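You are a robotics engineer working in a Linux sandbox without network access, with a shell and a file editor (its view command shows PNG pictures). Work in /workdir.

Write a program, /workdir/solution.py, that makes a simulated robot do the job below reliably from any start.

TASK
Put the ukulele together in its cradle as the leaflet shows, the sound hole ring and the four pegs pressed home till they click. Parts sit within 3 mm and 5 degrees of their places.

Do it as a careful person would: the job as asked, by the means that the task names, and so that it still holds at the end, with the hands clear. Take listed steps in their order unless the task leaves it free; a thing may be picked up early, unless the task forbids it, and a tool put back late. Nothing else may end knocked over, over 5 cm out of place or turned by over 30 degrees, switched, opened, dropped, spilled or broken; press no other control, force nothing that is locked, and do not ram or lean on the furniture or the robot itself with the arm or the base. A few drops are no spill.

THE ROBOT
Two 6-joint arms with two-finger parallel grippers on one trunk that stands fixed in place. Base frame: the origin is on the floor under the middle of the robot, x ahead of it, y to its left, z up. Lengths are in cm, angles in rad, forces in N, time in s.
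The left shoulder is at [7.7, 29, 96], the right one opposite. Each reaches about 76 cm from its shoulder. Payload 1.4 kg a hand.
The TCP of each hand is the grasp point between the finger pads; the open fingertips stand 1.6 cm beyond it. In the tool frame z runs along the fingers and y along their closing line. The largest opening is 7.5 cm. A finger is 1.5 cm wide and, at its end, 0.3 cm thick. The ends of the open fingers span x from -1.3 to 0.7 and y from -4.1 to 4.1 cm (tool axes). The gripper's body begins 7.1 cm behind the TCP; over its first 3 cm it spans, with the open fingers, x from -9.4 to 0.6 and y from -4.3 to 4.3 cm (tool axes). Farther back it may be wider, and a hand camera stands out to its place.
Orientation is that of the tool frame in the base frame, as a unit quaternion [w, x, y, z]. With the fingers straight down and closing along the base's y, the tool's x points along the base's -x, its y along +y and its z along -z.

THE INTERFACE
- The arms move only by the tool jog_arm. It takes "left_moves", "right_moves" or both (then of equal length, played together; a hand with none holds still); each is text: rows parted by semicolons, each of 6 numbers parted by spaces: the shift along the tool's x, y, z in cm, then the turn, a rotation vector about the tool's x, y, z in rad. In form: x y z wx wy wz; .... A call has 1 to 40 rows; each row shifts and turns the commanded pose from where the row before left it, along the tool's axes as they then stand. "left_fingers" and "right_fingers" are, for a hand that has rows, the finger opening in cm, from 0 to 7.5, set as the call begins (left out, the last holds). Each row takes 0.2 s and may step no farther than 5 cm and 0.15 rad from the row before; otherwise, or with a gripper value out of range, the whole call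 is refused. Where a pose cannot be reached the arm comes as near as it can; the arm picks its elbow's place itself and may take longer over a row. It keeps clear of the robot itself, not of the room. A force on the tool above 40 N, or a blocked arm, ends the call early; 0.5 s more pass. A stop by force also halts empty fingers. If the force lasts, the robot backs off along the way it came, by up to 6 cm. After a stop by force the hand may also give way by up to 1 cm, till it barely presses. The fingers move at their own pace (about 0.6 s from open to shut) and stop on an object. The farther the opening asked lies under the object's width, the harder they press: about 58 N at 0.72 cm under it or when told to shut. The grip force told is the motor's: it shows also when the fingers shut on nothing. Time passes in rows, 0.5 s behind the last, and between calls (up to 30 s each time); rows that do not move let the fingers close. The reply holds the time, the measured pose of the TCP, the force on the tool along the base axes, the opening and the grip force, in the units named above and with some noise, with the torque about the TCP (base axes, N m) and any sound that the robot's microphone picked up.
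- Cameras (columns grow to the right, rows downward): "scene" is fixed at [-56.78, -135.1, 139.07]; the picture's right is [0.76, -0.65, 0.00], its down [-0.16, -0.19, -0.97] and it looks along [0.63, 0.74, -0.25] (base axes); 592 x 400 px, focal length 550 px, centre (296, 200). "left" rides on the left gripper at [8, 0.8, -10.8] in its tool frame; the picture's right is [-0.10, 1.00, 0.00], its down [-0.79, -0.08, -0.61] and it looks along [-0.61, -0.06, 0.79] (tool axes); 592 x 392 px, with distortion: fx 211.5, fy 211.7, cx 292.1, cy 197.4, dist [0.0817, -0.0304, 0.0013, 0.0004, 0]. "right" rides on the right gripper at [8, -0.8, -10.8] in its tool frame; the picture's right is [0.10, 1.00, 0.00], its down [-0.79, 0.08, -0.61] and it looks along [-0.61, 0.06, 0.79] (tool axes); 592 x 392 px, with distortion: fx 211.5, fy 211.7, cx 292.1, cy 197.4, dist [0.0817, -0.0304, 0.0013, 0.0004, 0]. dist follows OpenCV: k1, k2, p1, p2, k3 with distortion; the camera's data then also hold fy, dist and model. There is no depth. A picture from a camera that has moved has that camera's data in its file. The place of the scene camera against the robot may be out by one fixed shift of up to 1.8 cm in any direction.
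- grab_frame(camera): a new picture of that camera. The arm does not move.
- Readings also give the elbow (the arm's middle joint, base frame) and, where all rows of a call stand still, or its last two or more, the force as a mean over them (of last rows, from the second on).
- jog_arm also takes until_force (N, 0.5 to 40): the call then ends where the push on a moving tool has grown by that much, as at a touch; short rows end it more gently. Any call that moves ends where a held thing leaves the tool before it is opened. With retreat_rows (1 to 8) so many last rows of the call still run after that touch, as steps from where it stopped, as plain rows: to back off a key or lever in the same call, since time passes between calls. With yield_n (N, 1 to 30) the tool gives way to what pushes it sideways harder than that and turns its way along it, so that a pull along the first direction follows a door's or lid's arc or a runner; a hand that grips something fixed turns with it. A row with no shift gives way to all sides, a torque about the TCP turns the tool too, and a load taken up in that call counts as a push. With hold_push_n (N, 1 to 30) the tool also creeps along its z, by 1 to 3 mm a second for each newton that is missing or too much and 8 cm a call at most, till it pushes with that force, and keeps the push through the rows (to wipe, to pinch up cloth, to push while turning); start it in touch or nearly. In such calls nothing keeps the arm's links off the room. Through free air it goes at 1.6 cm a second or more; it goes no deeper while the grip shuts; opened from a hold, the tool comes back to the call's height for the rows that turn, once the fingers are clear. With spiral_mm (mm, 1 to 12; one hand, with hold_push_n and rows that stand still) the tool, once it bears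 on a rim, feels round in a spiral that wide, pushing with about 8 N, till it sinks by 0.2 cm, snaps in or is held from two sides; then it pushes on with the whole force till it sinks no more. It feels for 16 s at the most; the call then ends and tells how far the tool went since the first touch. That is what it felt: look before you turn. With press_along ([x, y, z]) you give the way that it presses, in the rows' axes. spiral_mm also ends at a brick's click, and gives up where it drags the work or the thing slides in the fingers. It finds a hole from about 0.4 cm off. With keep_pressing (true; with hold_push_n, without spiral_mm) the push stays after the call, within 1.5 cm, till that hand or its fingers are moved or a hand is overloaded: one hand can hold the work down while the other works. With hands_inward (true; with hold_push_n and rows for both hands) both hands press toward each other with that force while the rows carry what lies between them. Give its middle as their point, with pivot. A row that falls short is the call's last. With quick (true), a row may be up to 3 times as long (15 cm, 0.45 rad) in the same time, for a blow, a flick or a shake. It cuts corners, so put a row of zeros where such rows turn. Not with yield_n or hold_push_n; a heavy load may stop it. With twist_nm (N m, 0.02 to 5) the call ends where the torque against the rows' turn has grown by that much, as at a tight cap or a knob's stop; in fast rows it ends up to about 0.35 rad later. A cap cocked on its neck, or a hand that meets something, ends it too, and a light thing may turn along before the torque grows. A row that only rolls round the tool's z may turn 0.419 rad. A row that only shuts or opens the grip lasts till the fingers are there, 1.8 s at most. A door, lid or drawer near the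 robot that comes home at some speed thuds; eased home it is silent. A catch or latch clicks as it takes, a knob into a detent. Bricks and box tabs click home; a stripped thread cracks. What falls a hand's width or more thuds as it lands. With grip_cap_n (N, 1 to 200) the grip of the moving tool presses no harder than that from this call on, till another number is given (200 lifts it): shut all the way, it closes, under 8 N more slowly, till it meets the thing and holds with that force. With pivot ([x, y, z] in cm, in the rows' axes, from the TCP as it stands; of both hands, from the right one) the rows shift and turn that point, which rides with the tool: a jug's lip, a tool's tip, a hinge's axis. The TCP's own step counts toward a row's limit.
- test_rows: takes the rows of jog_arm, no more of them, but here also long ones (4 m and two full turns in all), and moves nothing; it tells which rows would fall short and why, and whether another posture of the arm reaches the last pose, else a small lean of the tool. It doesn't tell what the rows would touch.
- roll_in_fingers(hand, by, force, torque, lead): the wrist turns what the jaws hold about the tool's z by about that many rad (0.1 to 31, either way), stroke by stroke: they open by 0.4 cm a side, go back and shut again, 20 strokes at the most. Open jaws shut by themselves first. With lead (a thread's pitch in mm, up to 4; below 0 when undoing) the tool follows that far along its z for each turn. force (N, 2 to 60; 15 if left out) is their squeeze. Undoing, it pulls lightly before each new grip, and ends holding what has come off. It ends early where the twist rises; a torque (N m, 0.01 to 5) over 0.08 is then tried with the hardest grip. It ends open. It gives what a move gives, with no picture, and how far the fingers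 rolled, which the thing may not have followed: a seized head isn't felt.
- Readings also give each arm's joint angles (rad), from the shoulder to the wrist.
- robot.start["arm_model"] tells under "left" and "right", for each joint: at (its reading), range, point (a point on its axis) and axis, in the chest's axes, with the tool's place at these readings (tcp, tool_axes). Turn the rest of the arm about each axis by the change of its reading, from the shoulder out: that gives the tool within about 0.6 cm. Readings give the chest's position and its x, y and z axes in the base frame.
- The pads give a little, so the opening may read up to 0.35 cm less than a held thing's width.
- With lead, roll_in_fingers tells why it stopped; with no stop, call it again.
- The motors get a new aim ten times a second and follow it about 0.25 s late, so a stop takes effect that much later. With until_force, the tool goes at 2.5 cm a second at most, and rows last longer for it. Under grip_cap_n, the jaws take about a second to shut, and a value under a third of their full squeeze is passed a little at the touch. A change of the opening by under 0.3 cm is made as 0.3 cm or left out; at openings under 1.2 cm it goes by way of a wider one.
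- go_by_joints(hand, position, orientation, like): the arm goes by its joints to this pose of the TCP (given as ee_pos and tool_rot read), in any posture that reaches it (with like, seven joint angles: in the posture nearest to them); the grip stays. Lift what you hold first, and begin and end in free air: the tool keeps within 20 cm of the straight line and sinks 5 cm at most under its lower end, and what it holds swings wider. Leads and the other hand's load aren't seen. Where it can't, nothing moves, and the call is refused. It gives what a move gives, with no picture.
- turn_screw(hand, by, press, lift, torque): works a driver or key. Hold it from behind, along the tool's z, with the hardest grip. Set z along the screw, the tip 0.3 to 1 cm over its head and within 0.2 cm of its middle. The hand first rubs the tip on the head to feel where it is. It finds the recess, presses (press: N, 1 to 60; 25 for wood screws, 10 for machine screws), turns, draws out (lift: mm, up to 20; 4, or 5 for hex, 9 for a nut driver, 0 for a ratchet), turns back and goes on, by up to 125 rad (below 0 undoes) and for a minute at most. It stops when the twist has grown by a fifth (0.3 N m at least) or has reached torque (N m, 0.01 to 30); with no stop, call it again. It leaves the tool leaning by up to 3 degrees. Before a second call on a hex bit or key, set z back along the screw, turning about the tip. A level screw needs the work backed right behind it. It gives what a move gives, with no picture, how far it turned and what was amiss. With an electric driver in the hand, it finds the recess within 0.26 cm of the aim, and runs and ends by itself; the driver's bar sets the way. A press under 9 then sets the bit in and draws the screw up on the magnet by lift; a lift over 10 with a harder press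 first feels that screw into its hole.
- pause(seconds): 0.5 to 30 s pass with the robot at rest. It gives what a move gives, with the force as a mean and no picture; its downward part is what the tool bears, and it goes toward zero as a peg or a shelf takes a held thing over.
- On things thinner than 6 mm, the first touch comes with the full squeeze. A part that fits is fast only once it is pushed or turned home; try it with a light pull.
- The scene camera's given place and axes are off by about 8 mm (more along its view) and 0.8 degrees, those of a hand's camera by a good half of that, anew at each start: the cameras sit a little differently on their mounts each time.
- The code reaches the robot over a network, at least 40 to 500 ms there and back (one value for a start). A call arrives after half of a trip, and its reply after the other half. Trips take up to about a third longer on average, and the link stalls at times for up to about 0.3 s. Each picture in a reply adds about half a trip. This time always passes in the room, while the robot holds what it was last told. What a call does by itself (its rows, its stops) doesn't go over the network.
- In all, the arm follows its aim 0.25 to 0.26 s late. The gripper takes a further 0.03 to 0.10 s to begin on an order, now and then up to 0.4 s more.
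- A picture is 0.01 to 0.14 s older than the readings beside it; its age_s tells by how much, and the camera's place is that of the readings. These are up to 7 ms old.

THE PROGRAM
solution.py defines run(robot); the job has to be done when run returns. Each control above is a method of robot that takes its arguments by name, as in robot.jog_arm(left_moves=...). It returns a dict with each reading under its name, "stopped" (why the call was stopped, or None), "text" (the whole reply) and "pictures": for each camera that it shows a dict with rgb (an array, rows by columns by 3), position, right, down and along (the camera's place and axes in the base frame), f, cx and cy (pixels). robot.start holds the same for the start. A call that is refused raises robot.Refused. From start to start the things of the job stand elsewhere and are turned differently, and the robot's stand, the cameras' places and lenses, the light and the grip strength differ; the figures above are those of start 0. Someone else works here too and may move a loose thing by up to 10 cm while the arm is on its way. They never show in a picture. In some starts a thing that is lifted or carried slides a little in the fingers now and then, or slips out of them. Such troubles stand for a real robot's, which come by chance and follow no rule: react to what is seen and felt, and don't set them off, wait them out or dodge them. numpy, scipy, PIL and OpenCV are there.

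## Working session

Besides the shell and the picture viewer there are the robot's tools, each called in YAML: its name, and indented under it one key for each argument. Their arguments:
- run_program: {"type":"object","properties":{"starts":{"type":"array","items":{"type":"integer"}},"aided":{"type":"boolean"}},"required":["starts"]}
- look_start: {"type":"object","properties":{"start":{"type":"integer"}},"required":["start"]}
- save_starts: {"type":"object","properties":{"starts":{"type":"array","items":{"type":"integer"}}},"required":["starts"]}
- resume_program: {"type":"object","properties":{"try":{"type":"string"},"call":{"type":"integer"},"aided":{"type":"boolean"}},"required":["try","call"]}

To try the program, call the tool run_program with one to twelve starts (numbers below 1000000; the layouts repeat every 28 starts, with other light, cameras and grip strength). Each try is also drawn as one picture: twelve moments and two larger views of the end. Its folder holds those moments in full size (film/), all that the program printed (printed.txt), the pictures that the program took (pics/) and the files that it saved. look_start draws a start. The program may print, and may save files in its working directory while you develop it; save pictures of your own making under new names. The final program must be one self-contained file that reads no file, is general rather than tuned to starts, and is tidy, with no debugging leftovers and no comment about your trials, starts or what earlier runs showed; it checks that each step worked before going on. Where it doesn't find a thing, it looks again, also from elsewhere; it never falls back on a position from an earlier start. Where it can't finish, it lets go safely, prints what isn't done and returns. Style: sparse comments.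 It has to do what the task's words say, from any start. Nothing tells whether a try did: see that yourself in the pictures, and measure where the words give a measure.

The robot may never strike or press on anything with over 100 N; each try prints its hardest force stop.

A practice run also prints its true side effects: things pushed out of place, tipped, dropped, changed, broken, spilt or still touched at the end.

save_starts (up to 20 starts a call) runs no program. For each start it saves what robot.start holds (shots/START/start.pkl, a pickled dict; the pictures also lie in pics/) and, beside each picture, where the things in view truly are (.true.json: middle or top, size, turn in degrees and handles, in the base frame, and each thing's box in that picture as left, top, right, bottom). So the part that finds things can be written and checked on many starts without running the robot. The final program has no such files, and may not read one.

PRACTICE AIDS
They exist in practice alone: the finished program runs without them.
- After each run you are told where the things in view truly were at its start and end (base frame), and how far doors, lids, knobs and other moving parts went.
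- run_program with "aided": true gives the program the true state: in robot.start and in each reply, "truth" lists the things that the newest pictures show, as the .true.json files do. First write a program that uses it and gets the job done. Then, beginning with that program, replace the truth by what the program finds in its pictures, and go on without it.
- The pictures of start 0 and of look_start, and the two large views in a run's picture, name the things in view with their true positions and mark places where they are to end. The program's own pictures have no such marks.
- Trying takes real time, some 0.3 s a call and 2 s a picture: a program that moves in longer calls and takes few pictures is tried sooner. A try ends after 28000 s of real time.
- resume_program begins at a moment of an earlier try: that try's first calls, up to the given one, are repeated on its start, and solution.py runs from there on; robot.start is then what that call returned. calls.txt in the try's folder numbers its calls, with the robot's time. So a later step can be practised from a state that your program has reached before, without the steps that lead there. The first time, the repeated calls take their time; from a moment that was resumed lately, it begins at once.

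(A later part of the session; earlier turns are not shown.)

```bash
cd /workdir/dev; ls; wc -l src/*; cat cfg.txt; cat build.py; cat s.sh
```

```text
__pycache__
_all.py
b_shapes_0.bak
ba.py
build.py
cfg.txt
common.py
crop.py
e1.py
e2.py
ed.py
fing.py
fitfing.py
fitpar.py
kin1.py
l.sh
layouts.py
lg.sh
m.jpg
m.png
m2.png
mont.py
ortho.py
ov
pts.py
rep.py
rows.pkl
run_a.py
run_c.py
run_fing.py
run_parts.py
run_rep.py
run_survey.py
s.sh
src
src_036
src_037
src_ctx6
surv.py
sv.pkl
t1.py
t10.py
t11.py
t12.py
t13.py
t14.py
t15.py
t16.py
t17.py
t18.py
t19.py
t2.py
t20.py
t21.py
t22.py
t23.py
t24.py
t25.py
t26.py
t3.py
t4.py
t5.py
t6.py
t7.py
t8.py
t9.py
tab.py
views.pkl
views2.pkl
viz.py
x1.py
xlib.py
    80 src/a_base.py
   270 src/b_shapes.py
   193 src/c_vision.py
   272 src/d_arm.py
   124 src/e_find.py
   181 src/f_parts.py
   201 src/g_space.py
   299 src/h_scene.py
   406 src/i_hands.py
   250 src/j_job.py
  2276 total
{'all':dict(also=('neck',),troubles=7)}
import re,glob,sys,types
def source(upto=None,strip=True):
    fs=[f for f in sorted(glob.glob('/workdir/dev/src/*.py')) if upto is None or f.split('/')[-1][0]<=upto]
    s='\n\n'.join(open(f).read() for f in fs)
    return re.sub(r'\bv\((-?[\d.]+)\)',r'\1',s) if strip else s
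def module(upto=None):
    m=types.ModuleType('S'); s=source(upto); open('/workdir/dev/_all.py','w').write(s); exec(compile(s,'/workdir/dev/_all.py','exec'),m.__dict__); return m
if __name__=='__main__':
    s=source()
    if '--final' in sys.argv: sys.argv.remove('--final'); s=re.sub(r'\n{4,}','\n\n\n',''.join(l for l in s.splitlines(True) if '#DEV' not in l)).rstrip()+'\n'
    if len(sys.argv)>1: s+='\n\n'+'\n'.join(open(f).read() for f in sys.argv[1:])
    open('/workdir/solution.py','w').write(s); compile(s,'s','exec')
#!/bin/bash
# s.sh run-glob [pattern] : short summary
for d in /workdir/runs/$1; do echo == $d; cat $d/printed.txt | tail -3; sed 's/  */ /g; s/\[ /[/g; s/, /,/g' $d/log.txt | grep "${2:-^TROUBLE\|^ROUTE\|^RELEASED\|^PRESSED\|^PEG\|^ASKEW\|^HAULED\|^INSPECT\|^ !}" | cut -c1-${3:-170}; done
```

```bash
cd /workdir/dev; cat src/d_arm.py
```

```text
# ---------------------------------------------------------------- arms

LINKS, ELBOW_SET, TOOL = np.array([26.39, 25.22, 7.38]), .2407, np.array([4.4, 0, 16.63])
LIMITS = np.array([(-2.583, 1.17), (-1.535, 2.059), (ELBOW_SET, 3.054), (-1.535, 1.535), (.035, 3.106), (-2.059, 2.059)])
STIFFNESS = np.array([8000, 8000, 8000, 1000, 1000, 1000])  # N cm per rad
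FRICTION = np.array([5.5, 12, 4.5, 4, 4.5, 5]) / 1000  # rad by which a joint trails its command
PLAY = np.array([1.2, 1.5, 2, 4.5, 4.5, 3]) / 1000
SWIVEL, BACKLASH = np.eye(6)[0], .0027
SIDES = dict(left=1, right=-1)


class Trouble(Exception):
    """A step went wrong; the job looks anew and tries again."""


def shoulder(side):
    return np.array([6, 30 * side, 95.98])


def forward(side, q):
    swivel, pitch = rot(-side * q[0] * Z), np.cumsum(q[1:4]) - (0, ELBOW_SET, 0)
    wrist = shoulder(side) + swivel @ (2 + LINKS @ np.sin(pitch), 0, LINKS @ np.cos(pitch))
    R = swivel @ rot(pitch[2] * Y) @ rot(-side * (q[4] - np.pi / 2) * X) @ rot(-side * q[5] * Z)
    return pose(wrist + R @ TOOL, R)


def backward(side, T):
    """Joint angles for one or many tool poses; the elbow is straight where a pose is too far."""
    R = T[..., :3, :3]
    x, y, z = np.moveaxis(T[..., :3, 3] - R @ TOOL - shoulder(side), -1, 0)
    swivel = np.arctan2(y, x)
    c, s = np.cos(swivel)[..., None], np.sin(swivel)[..., None]
    out, across = c * R[..., 0, :] + s * R[..., 1, :], c * R[..., 1, :] - s * R[..., 0, :]
    pitch = (np.arctan2(out[..., 2], R[..., 2, 2]) + np.pi / 2) % (2 * np.pi) - np.pi / 2
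    r, z = np.hypot(x, y) - 2 - LINKS[2] * np.sin(pitch), z - LINKS[2] * np.cos(pitch)
    a, b = LINKS[:2]
    bend = np.arccos(np.clip((r * r + z * z - a * a - b * b) / (2 * a * b), -1, 1))
    lift = np.arctan2(r, z) - np.arctan2(b * np.sin(bend), a + b * np.cos(bend))
    return np.stack([-side * swivel, lift, bend + ELBOW_SET, pitch - lift - bend - ELBOW_SET,
                     np.pi / 2 + side * np.arcsin(np.clip(across[..., 2], -1, 1)),
                     -side * np.arctan2(across[..., 0], across[..., 1])], -1)


def leeway(q):
    """How far, in rad, the nearest joint is from its limit; the elbow has to stay a little bent."""
    return np.minimum(q - LIMITS[:, 0] - (0, 0, .2, 0, 0, 0), LIMITS[:, 1] - q).min(-1)


def jacobian(function, x):
    T = function(x)
    return np.array([gap(T, function(x + 1e-5 * e)) for e in np.eye(len(x))]).T / 1e-5


def leaning(heading, lean):
    """The tool's turn with the camera behind the fingers, which lean forward from straight down."""
    return rot(heading * Z) @ rot(-lean * Y) @ np.diag([-1., 1, -1])


def camera_pose(picture):
    axes = Rotation.from_matrix(np.array([picture['right'], picture['down'], picture['along']]).T)
    return pose(picture['position'], axes.as_matrix())


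def eased(count):
    return (1 - np.cos(np.arange(1, count + 1) * np.pi / count)) / 2


class Arm:
    """One arm. Its true pose is the read one plus errors that are learnt from every picture:
    the base's place, joint offsets, the tool's seat, the swivel's backlash and the joints' momentary play.

    `aim` holds the joint angles that the present command would give in free air;
    `exit`, while the hand is at work, the shift that takes it clear.
    """

    def __init__(self, robot, name):
        self.robot, self.name, self.side = robot, name, SIDES[name]
        self.errors = np.r_[-59, -13, -74.9, np.zeros(19)]
        self.cov = np.diag(np.r_[10, 10, .6, .02, .02, .02, .07, .05, .05, [.1] * 3, [.008] * 3, .001, PLAY] ** 2)
        self.swivel = self.slack = 0
        self.read(robot.start)
        self.aim, self.lead, self.held, self.heard = self.q, np.zeros(6), None, ''
        self.exit, self.mismatches, self.partner = None, 0, None
        self.mount = inv(forward(self.side, self.q - BACKLASH * self.slack * SWIVEL)) @ camera_pose(robot.start['pictures'][name])

    def read(self, reply):
        self.opening = reply[self.name + '_opening']
        q = np.delete(reply[self.name + '_joint angles'], 2)
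        J = jacobian(lambda q: pose(forward(self.side, q)[:3, 3]), q)[:3]
        q += J.T @ np.linalg.solve(J @ J.T + 200 * np.eye(3), reply[self.name + '_ee_pos'] - forward(self.side, q)[:3, 3])
        self.slack = np.clip(self.slack - (q[0] - self.swivel) / max(BACKLASH + self.errors[15], .0005), -1, 1)
        self.swivel, self.q = q[0], q + BACKLASH * self.slack * SWIVEL

    def offsets(self, errors):
        return errors[3:9] + errors[15] * self.slack * SWIVEL + errors[16:]

    def pose_at(self, q, errors=None):
        e = self.errors if errors is None else errors
        return moved(forward(self.side, q + self.offsets(e)) @ step(e[9:15]), e[:3])

    @property
    def T(self):
        return self.pose_at(self.q)

    def joints(self, T):
        T = T @ inv(step(self.errors[9:15]))
        T[..., :3, 3] -= self.errors[:3]
        q = backward(self.side, T)
        return np.where(q[..., 2:3] > ELBOW_SET, q - self.offsets(self.errors), q)

    def doubt(self):
        H = jacobian(lambda e: self.pose_at(self.q, e), self.errors)
        return H, H @ self.cov @ H.T

    def learn(self, T, cov):
        self.errors[16:] = 0
        H, before = self.doubt()
        before = before + spread(.003, .01)
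        for _ in range(4):
            self.errors = self.errors + self.cov @ H.T @ np.linalg.solve(before, gap(self.T, T))
        after = self.cov - self.cov @ H.T @ np.linalg.solve(before + cov + spread(.05, .1), H @ self.cov)
        self.cov[:16, :16] = after[:16, :16]

    def rebased(self, M):
        """The errors for a world frame whose points are M times the present ones."""
        errors, place = self.errors.copy(), shoulder(self.side) + self.errors[:3]
        errors[:3] += apply(M, place) - place
        errors[3] -= self.side * rotvec(M[:3, :3])[2]
        return errors

    def unlearn(self):
        self.cov[:4, :4] += np.diag([1.2, 1.2, .1, .025]) ** 2

    def steps(self, a, b):
        """Tool poses from joint angles a to b, each within one row of the last."""
        d = gap(forward(self.side, a), forward(self.side, b))
        if norm(d[:3]) < 4.5 and norm(d[3:]) < .14:
            return [forward(self.side, b)]
        return self.steps(a, (a + b) / 2) + self.steps((a + b) / 2, b)

    def send(self, commands, opening, rest):
        commands = np.clip(commands, LIMITS[:, 0] + .005, LIMITS[:, 1] - .005)
        poses = [forward(self.side, commands[0])] + [T for a, b in zip(commands, commands[1:]) for T in self.steps(a, b)]
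        rows = [gap(A, B) for A, B in zip(poses, poses[1:])] + [np.zeros(6)] * rest
        fingers = {} if opening is None else {self.name + '_fingers': float(np.clip(opening, 0, 7.5))}
        for k in range(0, len(rows), 40):
            text = ';'.join(' '.join('%.5f' % n for n in row) for row in rows[k:k + 40])
            reply = self.robot.jog_arm(**{self.name + '_moves': text}, **fingers)
            self.read(reply)
            self.heard += reply['text'].lower()
            [log('    !', l) for l in reply['text'].split('\n') if not l.strip().startswith(('left_', 'right_', 'time_s', 'chest', 'left joints allow', 'right joints allow', 'stops so far', 'head pan', 'truth'))] #DEV
            if reply['stopped'] or 'as far as the arm can' in reply['text']:
                for arm in (self, self.partner) if reply['stopped'] else (self,):
                    arm.read(reply)
                    arm.aim, arm.lead = arm.q, np.zeros(6)
                if "robot's body" in reply['text']:
                    self.exit = np.array([4, 2 * self.side, 1.])
                raise Trouble('the %s arm was stopped: %s' % (self.name, reply['stopped'] or 'out of reach'))

    def drive(self, path, opening=None, rest=1, loaded=False):
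        """Follows joint angles, leading each joint by its friction."""
        start, commands = self.q, [self.aim + self.lead]
        for q in path:
            self.lead = np.clip(self.lead + 3 * (q - self.aim), -FRICTION, FRICTION)
            self.aim = q
            commands.append(q + self.lead)
        self.send(commands, opening, rest)
        if not loaded:
            moved = ((self.q - start) * np.sign(self.lead) > .002) & (abs(self.lead) > .9 * FRICTION)
            self.lead = np.where(moved, self.lead, np.clip(self.lead + self.aim - self.q, -FRICTION, FRICTION))
            self.aim = self.q

    def swing(self, q, opening=None):
        d = gap(self.T, self.pose_at(q))
        count = 2 + int(max(norm(d[:3]) / 2.5, norm(d[3:]) / .085, abs(q - self.q).max() / .085))
        self.drive(self.aim + eased(count)[:, None] * (q - self.aim), opening, rest=2)

    def line(self, T, pace=1., opening=None, loaded=False):
        start = self.pose_at(self.aim)
        d = gap(start, T)
        count = 1 + int(max(norm(d[:3]) / pace, norm(d[3:]) / (.05 * pace)))
        path = self.joints(np.array([start @ step(share * d) for share in eased(count)]))
        if leeway(path[-1]) < -.15:
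            raise Trouble('a pose is out of reach of the %s arm' % self.name)
        self.drive(path, opening, loaded=loaded)

    def retreat(self, T, pace=1., opening=None):
        """Goes to a pose, or as much nearer to the shoulder as the reach demands."""
        inward = unit((shoulder(self.side) + self.errors[:3] - T[:3, 3]) * (1, 1, 0))
        options = np.array([moved(T, d * inward) for d in (0, .5, 1, 1.5, 2, 3, 4)])
        self.line(options[np.minimum(leeway(self.joints(options)), -.1).argmax()], pace, opening)

    def follow(self, poses, opening=None, rest=1):
        """Moves as from the first pose through the others, and keeps whatever load the tool bears."""
        q = self.joints(np.array(poses))
        self.drive(self.aim + q[1:] - q[0], opening, rest, loaded=True)

    def miss(self, T, points, way):
        """How far points of the tool are from where pose T wants them; less counts along the way."""
        off = apply(self.T, points) - apply(T, points)
        return max(norm(off - .7 * np.outer(off @ way, way)).max(), 4 * norm(gap(T, self.T)[3:]))

    def settle(self, T, points, way, tolerance, tries=8):
        for k in range(tries):
            if self.miss(T, points, way) < tolerance * (1 + k / tries):
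                return
            self.line(T)

    def grip(self, opening):
        self.drive([], opening, rest=2, loaded=True)

    def short_of(self, T, points, way):
        return np.mean((apply(T, points) - apply(self.T, points)) @ way)

    def advance(self, T, points, way, beyond=0., stride=.25, steer_till=-9., patience=.9, bearing=0 * Z, until=lambda: False):
        """Goes along the way to pose T in small steps, steering sideways until it is `steer_till` short.

        Ends `beyond` past T, or where the tool has stood still while its command went on by `patience`.
        A push along `bearing` is left as it is. Returns whether the tool was held back.
        """
        mark, stalled = self.short_of(T, points, way), 0
        while True:
            T = moved(T, -self.short_of(T, points, bearing) * bearing)
            left = self.short_of(T, points, way)
            log('  adv', left, stalled, (apply(self.T, points) - apply(moved(T, -left * way), points)).mean(0), apply(self.T, points).mean(0), gap(T, self.T)[3:] / DEG, truth(self.held)) #DEV
            if left < mark - .12:
                mark, stalled = left, 0
            if left < .04 - beyond or stalled > patience or until():
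                return stalled > patience
            onward = min(stride, max(left + beyond, .15))
            stalled += onward
            here, ahead = self.joints(np.array([moved(T, -d * way) for d in (left, left - onward)]))
            self.drive([self.aim + ahead - here + .8 * (here - self.q) * (left > steer_till)], loaded=True)

    def pushes(self, T, point, way, stride, sway=0., rise=0.):
        """Pushes a point of the tool along the way toward pose T; yields after each step the force and the distance left.

        What the tool falls short of each step turns into force. The soft joints are commanded ahead by what
        that force bends them, so the push stays straight. `sway` rocks the tool about the point when it sticks,
        and `rise` is the share of the force that is added upward.
        """
        line = lambda left, tilt=0 * Z: moved(T, -left * way) @ turned_about(point, rot(T[:3, :3].T @ tilt))
        left, force = self.short_of(T, point[None], way), 0
        offset, side = self.q - self.joints(line(left)), unit(np.cross(way, (1, 1, 0)))
        while True:
            J = jacobian(lambda q: pose(apply(self.pose_at(q), point)), self.q)[:3]
            bend = J.T @ (way + rise * Z) / STIFFNESS
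            tilts = [sway * rot(a * way) @ side for a in np.arange(9) * np.pi / 4 if sway and force > 2.5] + [0 * Z]
            self.drive(self.joints(np.array([line(left - stride, tilt) for tilt in tilts])) + offset + force * bend, loaded=True)
            before, left = left, self.short_of(T, point[None], way)
            force = max(force + (stride - before + left) / (way @ J @ (J.T @ way / STIFFNESS)), 0)
            log('  press', self.name[0], force, left, apply(self.T, point) - apply(line(left), point), T[:3, :3] @ gap(T, self.T)[3:] / DEG, truth(self.held)) #DEV
            yield force, left

    def press(self, T, point, way, limit, beyond=.3, stride=.4, sway=0.):
        """Pushes till the point is `beyond` pose T, meets `limit` N or clicks."""
        self.heard = ''
        for force, left in self.pushes(T, point, way, stride, sway):
            if force > limit or left < -beyond or self.clicked():
                return

    def clicked(self):
        return 'snap' in self.heard or 'click' in self.heard

    def relax(self):
        while abs(self.aim - self.q).max() > .04:
            self.drive(np.linspace(self.aim, self.q, 4)[1:], loaded=True)
        self.drive([self.q])
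TRUTH = {} #DEV
def truth(part): #DEV
    t = sorted([t for t in TRUTH.get('now', []) if part and t['name'].endswith(part.name)], key=lambda t: -t['centre'][2])[:1] + [t for t in TRUTH.get('now', []) if t['name'].endswith(TRUTH.get('also', ('?',)))] #DEV
    return ' '.join('T%s y%s t%s' % (t['centre'], t['yaw'], t['tilt']) for t in t) #DEV
```

```bash
cd /workdir/dev; cat src/i_hands.py
```

```text
# ---------------------------------------------------------------- handling

# Where a part is pressed on, how far the fingers are open for that, and the force.
PRESSES = dict(neck=((0, -.8, 0), 2, 6), fretboard=((0, -7, .56), 2, 5), nut=((0, 0, 1.1), 1.5, 3), ring=((0, 0, .32), 4.35, 18),
               bridge=((0, .6, .9), 2, 6), saddle=((0, 0, 1.1), 1.5, 3))
# Search patterns: places across a peg hole; sideways leans on a peg that catches.
POKES = ((0, 0), (0, .18), (0, -.18), (.2, .05), (-.2, .05), (.15, .32), (-.15, .32), (.2, -.25), (-.2, -.25))
WOBBLES = ((0, -.15), (0, .1), (.15, -.05), (-.15, -.05), (0, -.25), (0, 0))


class Fit:
    """A held part on its way into a seat."""

    def __init__(self, arm, seat, turn):
        self.arm, self.part, self.seat, self.turn = arm, arm.held, seat, turn

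    @property
    def probes(self):
        return apply(self.part.T, self.seat.probes)

    def goal(self, short=0., off=0 * Z, twist=0.):
        """The tool's pose with the part so far short of its place, beside it and twisted."""
        twisted = turned_about(self.seat.probes.mean(0), rot(twist * Z))
        return moved(self.seat.T @ self.turn @ twisted @ inv(self.part.T), off - short * self.seat.way)

    def left(self):
        return self.arm.short_of(self.goal(), self.probes, self.seat.way)

    def off(self):
        return (apply(self.arm.T, self.probes) - apply(self.goal(self.left()), self.probes)).mean(0)

    def hover(self, clearance, off=0 * Z, tolerance=.04, tries=8):
        self.arm.settle(self.goal(self.seat.entry + clearance, off), self.probes, self.seat.way, tolerance, tries)

    def advance(self, short, off, twist=0., **options):
        return self.arm.advance(self.goal(short, off, twist), self.probes, self.seat.way, **options)

    def touch_down(self, height, off):
        """Lowers the part lightly onto what lies about so high over its place."""
        self.hover(.4, off, .06)
        self.advance(height + .25, off, stride=.2, patience=1.)
        self.advance(-.3, off, stride=.2, patience=.5)
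        return self.left()

    def twist(self, angles, until):
        """Turns the part to and fro under the load that it bears."""
        for a, b in zip(angles, angles[1:]):
            for start in np.arange(a, b, 1.5 * np.sign(b - a)):
                if until():
                    return
                self.arm.follow([self.goal(twist=(start + k * np.sign(b - a) / 2) * DEG) for k in range(4)])
                log('  twist', start, self.left(), self.off(), truth(self.part)) #DEV

    def back_out(self, clearance):
        self.arm.relax()
        self.arm.line(moved(self.arm.T, (self.left() - self.seat.entry - clearance) * self.seat.way), .5)


class Hands(Scene):
    """The moves that touch things."""

    def take_hold(self, arm, T, width, name, on_floor=False):
        way = T[:3, 2]
        arm.exit = -3.5 * way
        arm.settle(backed(T, 1.6), FINGERTIPS, way, .08)
        if arm.advance(T, FINGERTIPS, way, stride=.45) and arm.short_of(T, FINGERTIPS, way) > .3:
            raise Trouble('the fingers met something beside the %s' % name)
        arm.relax()
        arm.settle(T, FINGERTIPS, 0 * way, .08, 5)
        if on_floor:
            arm.advance(T, FINGERTIPS, -Z, .4, .15, patience=.5)
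        arm.grip(0)
        log('gripped', name, width, arm.opening, gap(T, arm.T) * (1, 1, 1, 57, 57, 57)) #DEV
        arm.relax()
        return width - .5 < arm.opening < width + .3

    def pick(self, arm, part, grasp):
        grasps = GRASPS[part.name]
        G, span, planned = grasps.approach[grasp], grasps.span[grasp], part.T @ grasps.approach[grasp]
        self.travel(arm, backed(planned, HOVER), opening_for(span, GAP + .4))
        part.loosen(.3, 3)
        view = self.look(arm, part)
        if part.name == 'bridge':
            self.face(part, view)
        if part.name == 'ring':
            part.T = min((part.T @ turn for turn in SYMMETRIES['ring']), key=lambda T: norm(gap(planned, T @ G)[3:]))
        change = gap(planned, part.T @ G)
        if norm(change[:3]) > 1.2 or norm(change[3:]) > 10 * DEG:
            raise Trouble('the %s lies otherwise than planned' % part.name)
        part.tried.append((arm, grasp))
        arm.line(backed(part.T @ G, 2), opening=opening_for(span))
        self.look(arm, part)
        if not self.take_hold(arm, part.T @ G, grasps.width[grasp], part.name, grasps.up[grasp, 2] == 0):
            self.lose(part)
            raise Trouble('the %s was missed' % part.name)
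        tip = pose(FINGERTIPS[0])
        slip = gap(tip, inv(arm.T) @ part.T @ G @ tip) * (1, 0, 1, 0, 1, 0)
        part.T, part.riding, part.flat, arm.held = tip @ step(slip) @ inv(grasps.T[grasp] @ tip), True, False, part
        part.cov, part.not_at, part.handled, arm.exit = part.doubt(.04, 1.5), [], True, 3 * Z

    def lift(self, arm):
        arm.retreat(moved(arm.T, 2.8 * Z), .8)
        arm.exit = None
        self.look(arm, arm.held)

    def leave(self, arm):
        """Opens the fingers a little and draws them back."""
        arm.relax()
        T, part, arm.exit = arm.T, arm.held, -3.5 * arm.T[:3, 2]
        arm.grip(min(arm.opening + 1, 7.5))
        if part:
            part.T, part.riding, part.flat, arm.held = T @ part.T, False, False, None
            part.cov = part.doubt(.12, 2.5)
        arm.retreat(backed(arm.T, 2), .6)
        arm.retreat(moved(backed(arm.T, 2), Z), 1.5, max(arm.opening, 4))
        arm.exit = None

    def put_down(self, arm, spot):
        part = arm.held
        self.travel(arm, moved(spot @ inv(part.T), 2 * Z))
        if part.found:
            self.look(arm, part)
        arm.exit = 3 * Z
        arm.advance(spot @ inv(part.T), FINGERTIPS, -Z, .2, .35, patience=.6)
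        self.leave(arm)
        if part.name != 'peg':
            middle, yaw = apply(spot, part.middle), rotvec(part.T[:3, :3] @ spot[:3, :3].T)[2]
            part.T = moved(turned_about(middle, rot(yaw * Z)) @ spot, (part.place - middle) * (1, 1, 0))
            part.flat, part.cov = part.name != 'neck', part.doubt((.15, .15, .03), (.3, .3, 2.5))
        self.look(arm, part)

    def lay_aside(self, arm):
        space, part = self.space(), arm.held
        placed = self.placed(arm)
        spots, cost = free_spots(part, space, rot(np.sign(placed.T[2, 1]) * np.pi / 2 * X) if lies_on_side(placed) else RESTING[part.name][0])
        tool = spots @ inv(part.T)
        cost = cost + strain(arm, [tool, backed(tool, 4)], [(space, moved(tool, .3 * Z), min(arm.opening + 1, 7.5))]).clip(0, 50)
        cost = cost + 50 * (leeway(arm.joints(tool)) < 0) + .03 * norm(tool[:, :3, 3] - arm.T[:3, 3])
        if not len(cost):
            raise Trouble('there is no room for the %s' % part.name)
        self.put_down(arm, spots[cost.argmin()])

    def insert(self, fit):
        """Brings the held part over its seat and feels it in."""
        arm, part, seat = fit.arm, fit.part, fit.seat
        feel = dict(neck=self.sink_neck, nut=self.slide_nut, ring=self.sink_ring).get(part.name, self.wipe_in)
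        for attempt in range(4 if part.name == 'nut' else 7):
            if not attempt or part.name == 'fretboard':
                self.travel(arm, fit.goal(seat.entry + 1.5, -5.5 * X * (part.name == 'fretboard')))
                self.look(arm, part, *[self.neck] * (seat.carrier is self.neck))
            if part.name == 'fretboard':
                arm.line(fit.goal(seat.entry + 1.2))
            arm.line(fit.goal(seat.entry + .45))
            fit.hover(.45, tolerance=.1, tries=4)
            self.look(arm, part, *[self.neck] * (part.name == 'nut'))
            arm.exit = (seat.entry + 1) * Z
            done = feel(fit, np.cross(self.random.normal(0, .025 * min(attempt, 4), 3), Z))
            log('insert', part.name, attempt, done, fit.left(), fit.off(), truth(part)) #DEV
            if done:
                return
            fit.back_out(.35)
        raise Trouble('the %s does not go in' % part.name)

    def sink_neck(self, fit, off):
        arm, seat = fit.arm, fit.seat
        fit.hover(.35, off)
        fit.advance(seat.entry - .6, off, steer_till=.4, patience=.45)
        arm.relax()
        self.look(arm, fit.part)
        if fit.left() < seat.entry - .3:
            arm.press(fit.goal(), apply(fit.part.T, seat.probes.mean(0) + 2 * Z), seat.way, 4, sway=1.3 * DEG)
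        return fit.left() < .3

    def sink_ring(self, fit, off):
        fit.hover(.35, off)
        fit.advance(0, off, stride=.2, steer_till=.5, patience=.55)
        return fit.left() < .6

    def wipe_in(self, fit, off):
        """Sets the part down beside its seat, which tells the rim's height, and wipes it to and fro till it drops."""
        arm, ahead = fit.arm, unit(fit.arm.T[:3, 0] * (-1, -1, 0))
        rim = fit.touch_down(fit.seat.entry, off - .55 * ahead)
        dropped = lambda: fit.left() < min(rim - .28, .25)
        for k, aside in enumerate((0, .09, -.09)):
            way = ahead * (-1) ** k
            T = fit.goal(0, off + .52 * way + aside * np.cross(Z, ahead))
            caught = arm.advance(T, fit.probes, way, stride=.13, patience=1.1, bearing=-Z, until=dropped)
            if caught or dropped():
                fit.advance(-.4, fit.off(), stride=.2, patience=.3)
                fit.twist((0, 4.5, -4.5, 0), dropped)
            log('wipe', k, caught, rim, fit.left(), fit.off(), truth(fit.part)) #DEV
            if dropped() or caught and k:
                break
        return dropped()

    def slide_nut(self, fit, off):
        """Sets the nut down on the head and slides it against the fretboard's end, where it drops into the groove."""
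        arm, way = fit.arm, fit.seat.T[:3, 1]
        rim = fit.touch_down(.32, -.55 * way)
        caught = arm.advance(fit.goal(0, .75 * way), fit.probes, way, stride=.15, patience=1.1, bearing=-Z)
        log('against', caught, rim, fit.left(), fit.off(), truth(fit.part)) #DEV
        if caught:
            fit.advance(-.4, fit.off(), stride=.2, patience=.3)
            fit.twist((0, 3, -3, 0), lambda: fit.left() < min(rim - .22, .15))
        return caught and fit.left() < .4 and abs(fit.off() @ way) < .55

    def thread(self, fit):
        """Finds the hole with the peg's tip."""
        arm, part, seat = fit.arm, fit.part, fit.seat
        self.look(arm, part, self.neck)
        for y, z in POKES:
            fit.hover(1.5, tolerance=.1, tries=4)
            self.look(arm, part, self.neck)
            fit.hover(1.3, y * Y + z * Z, .07)
            arm.exit = -(seat.entry + 1) * seat.way
            fit.advance(seat.entry - 2.2, y * Y + z * Z, patience=.6)
            arm.relax()
            self.look(arm, part, self.neck)
            log('insert peg', y, z, fit.left(), fit.off(), seat.misfit(self.placed(arm)), truth(part)) #DEV
            if seat.holds(self.placed(arm)):
                return
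            fit.back_out(1.5)
        raise Trouble('the peg does not go in')

    def start_peg(self, fit, started):
        """Works the held peg in as far as it goes lightly."""
        arm, part, seat = fit.arm, fit.part, fit.seat
        if not started:
            self.travel(arm, fit.goal(seat.entry + 2))
            self.thread(fit)
        arm.exit = None
        for k, (y, z) in enumerate(WOBBLES * 2):
            if k % 3 == 0:
                if k:
                    arm.relax()
                    self.look(arm, part, self.neck)
                line = fit.off()
            if fit.left() < 2.3:
                break
            fit.advance(2.1, line + y * Y + z * Z, patience=.6)
            log('wobble', y, z, fit.left(), fit.off(), truth(part)) #DEV
        arm.press(fit.goal(0, fit.off()), part.T[:3, 3], seat.way, 2.5, stride=.5)

    def squeeze_peg(self, part, seat):
        """Presses a started peg home between the fingers: one on its button, the other in the slot of the head."""
        span = lambda: BUTTON_TO_SLOT - seat.misfit(part)[0]
        free = lambda: min(.5, (7.5 - span()) / 2)
        holds = list(itertools.product((1, -1), np.arange(-45, 46, 7.5), (0, .3, -.3)))
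        poses, space, options = np.array([seat.T @ vice(*hold, span(), free()) for hold in holds]), self.space(part), []
        for arm in self.arms:
            cost = strain(arm, [poses, backed(poses, 3)], [(space, poses, span() + 2 * free())])
            cost += [(lean / 45) ** 2 + abs(aside) for _, lean, aside in holds]
            options.append((cost.min(), arm, holds[cost.argmin()]))
        cost, arm, hold = min(options, key=lambda option: option[0])
        log('SQUEEZE', cost, arm.name, hold, span()) #DEV
        if np.isinf(cost):
            raise Trouble('the peg cannot be pressed home')
        tool = lambda *width: seat.T @ vice(*hold, *width)
        self.travel(arm, backed(tool(span(), free()), 3), span() + 2 * free())
        self.look(arm, part, self.neck)
        arm.line(backed(tool(span(), free()), 1.4), opening=span() + 2 * free())
        self.look(arm, part, self.neck)
        T, tips = tool(span(), free()), np.outer((-1, 1), arm.opening / 2 * Y) + FINGERTIPS
        arm.exit, arm.heard, way = -3.5 * T[:3, 2], '', T[:3, 2]
        arm.settle(backed(T, 1.2), tips, way, .08, 5)
        arm.advance(backed(T, .3), tips, way, patience=1.)
        arm.advance(T, tips, way, .25, .15, patience=.4)
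        arm.relax()
        if arm.short_of(T, tips, way) > .35:
            raise Trouble('the finger does not go into the slot')
        width, stuck = span(), 0
        arm.grip(width - .1)
        while not arm.clicked() and stuck < 4:
            before, onward = arm.opening, np.clip(arm.opening - .3, BUTTON_TO_SLOT, width)
            rocks = [tool(onward) @ turned_about(FINGERTIPS[0], rot(1.5 * DEG * rot(a * np.pi / 4 * Y) @ X)) for a in range(9 * (stuck > 0))]
            arm.follow([tool(width), *rocks, tool(onward)], before - .5, 2)
            width, stuck = onward, stuck + 1 if arm.opening > before - .1 else 0
            log('  squeeze', arm.opening, stuck, gap(tool(arm.opening + .1), arm.T) * (1, 1, 1, 57, 57, 57), truth(part)) #DEV
            if arm.opening < BUTTON_TO_SLOT - .5:
                break
        seat.clicked = arm.clicked()
        log('PEG', seat.clicked, truth(part)) #DEV
        part.T = moved(part.T, np.clip(span() - arm.opening - .1, 0, span() - BUTTON_TO_SLOT) * seat.way)
        self.leave(arm)
        return arm

    @staticmethod
    def placed(arm):
        part = copy.copy(arm.held)
        part.T = arm.T @ part.T
        return part

    def touch(self, arms, place, opening, alone=True):
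        """Sets the fingertips of one of the arms on a place; returns the arm and its pose."""
        space, options = self.space(), []
        for arm in arms:
            turns = np.array([leaning(a * DEG, lean * DEG) for a in range(0, 360, 10) for lean in (8, 16, 24, 32, 40, 46, 52)])
            poses = np.array([pose(place() - R @ TIP, R) for R in turns])
            cost = strain(arm, [moved(poses, -1.5 * Z), moved(poses, 3 * Z)], [(space, moved(poses, .9 * Z), opening)])
            outward = unit((place() - shoulder(arm.side) - arm.errors[:3]) * (1, 1, 0))
            cost += 1.5 * (1 + turns[:, 2, 2]) + 2 * (1 + unit(turns[:, :, 0] * (1, 1, 0)) @ outward)
            options.append((cost.min() + .02 * norm(place() - arm.T[:3, 3]), arm, turns[cost.argmin()]))
        cost, arm, R = min(options, key=lambda option: option[0])
        if np.isinf(cost):
            raise Trouble('a place cannot be pressed on')
        log('touch', arm.name, cost, R[:, 2]) #DEV
        self.travel(arm, pose(place() + 2.2 * Z - R @ TIP, R), opening, alone)
        self.look(arm)
        T, arm.exit = pose(place() - R @ TIP, R), 3.5 * Z
        arm.settle(moved(T, .9 * Z), TIP[None], -Z, .08, 4)
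        arm.advance(T, TIP[None], -Z, 3, .3, patience=.5)
        return arm, T

    def withdraw(self, arm, opening=None):
        arm.relax()
        if arm.exit is not None:
            shift, arm.exit = arm.exit, None
            arm.retreat(moved(arm.T, shift), opening=opening)

    def press_down(self, part, seat):
        spot, opening, limit = PRESSES[part.name]
        self.arms[0].heard = self.arms[1].heard = ''
        arm, T = self.touch(self.arms, lambda: apply(part.T, spot), opening)
        if not arm.clicked():
            arm.press(T, TIP, -Z, limit, 1.5)
        self.withdraw(arm, 5)
        seat.clicked = seat.kind == 'ring' and arm.clicked()
        return arm

    def pinch(self, parts, chosen, shift=(0, 0, 0), room=GAP):
        """Grips one of some fitted parts where it sits, by the easiest of the chosen grasps, shifted in the part's axes."""
        grasps, options = GRASPS[parts[0].name], []
        for part, arm in itertools.product(parts, self.arms):
            cost = grasps.cost[chosen] + strain_lying(arm, grasps, chosen, part.T, self.space(part))
            options.append((cost.min(), arm, part, chosen[cost.argmin()]))
        cost, arm, part, k = min(options, key=lambda option: option[0])
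        if np.isinf(cost):
            raise Trouble('the %s cannot be reached' % part.name)
        tool = lambda: part.T @ moved(grasps.T[k], shift)
        self.travel(arm, backed(tool(), 3), opening_for(grasps.width[k], room))
        self.look(arm, self.neck)
        if not self.take_hold(arm, tool(), grasps.width[k], part.name):
            raise Trouble('the %s was missed' % part.name)
        return arm, part

    def centre_nut(self, nut, seat):
        """Pinches the nut together with the neck, which makes their sides flush."""
        nut.move_to(seat.T)
        seat.carrier.riders.append(nut)
        try:
            arm, _ = self.pinch([nut], np.flatnonzero(GRASPS['nut'].final & (GRASPS['nut'].width > 3)), (0, .35, -.55), 1.3)
        finally:
            seat.carrier.riders.remove(nut)
        self.leave(arm)
        return arm

    def haul(self, shifts):
        """Slides the board along x with both hands, each by its own shift. The world frame goes with the board."""
        space, holds = self.space(), {}
        for arm, shift in zip(self.arms, shifts):
            cost, *hold = plan_haul(arm, shift, space)
            log('HAUL', arm.name, shift, cost, apply(hold[0], TIP), np.arccos(-hold[0][2, 2]) / DEG) #DEV
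            if np.isfinite(cost):
                holds[arm] = shift, *hold
        if len(holds) < 2:
            raise Trouble('the board cannot be held')
        for arm, (_, T, width) in holds.items():
            self.park(arm)
        for arm, (_, T, width) in holds.items():
            self.travel(arm, backed(T, 3), opening_for(width), alone=False)
            self.look(arm)
            if not self.take_hold(arm, T, width, 'board'):
                raise Trouble('the board was missed')
        ends = lambda: np.array([apply(arm.T, TIP) for arm in self.arms]) * (1, 1, 0)
        before, way = ends(), np.sign(sum(shifts)) * X
        left = {arm: shift * way[0] for arm, (shift, _, _) in holds.items()}
        pushes = {arm: arm.pushes(moved(arm.T, left[arm] * way), TIP, way, 1.2, rise=.4 * (way[0] < 0)) for arm in holds}
        try:
            for arm in self.arms * 40:
                if left[arm] > max(0, left[arm.partner] - 2):
                    force, left[arm] = next(pushes[arm])
                    if force > 16:
                        break
        finally:
            for arm in self.arms:
                arm.relax()
            after = ends()
            turn = np.cross(unit(before[0] - before[1]), unit(after[0] - after[1]))
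            self.rebase(pose(before.mean(0), rot(-turn)) @ pose(-after.mean(0)))
        for arm in self.arms:
            self.leave(arm)
        for arm in self.arms:
            self.look(arm)
            log('HAULED', self.table.T[:2, 3], rotvec(self.table.T[:3, :3])[2] / DEG, arm.errors[:3], truth(self.body)) #DEV

    def rebase(self, M):
        for arm in self.arms:
            arm.errors = arm.rebased(M)
            arm.unlearn()
        self.table.T, self.views = M @ self.table.T, []
        for part in self.standing():
            if part.floor() == TABLE_Z:
                part.T = M @ part.T
                part.loosen(.5, 2)
            elif part.points[:, 2].min() < -.4:
                self.lose(part)
```

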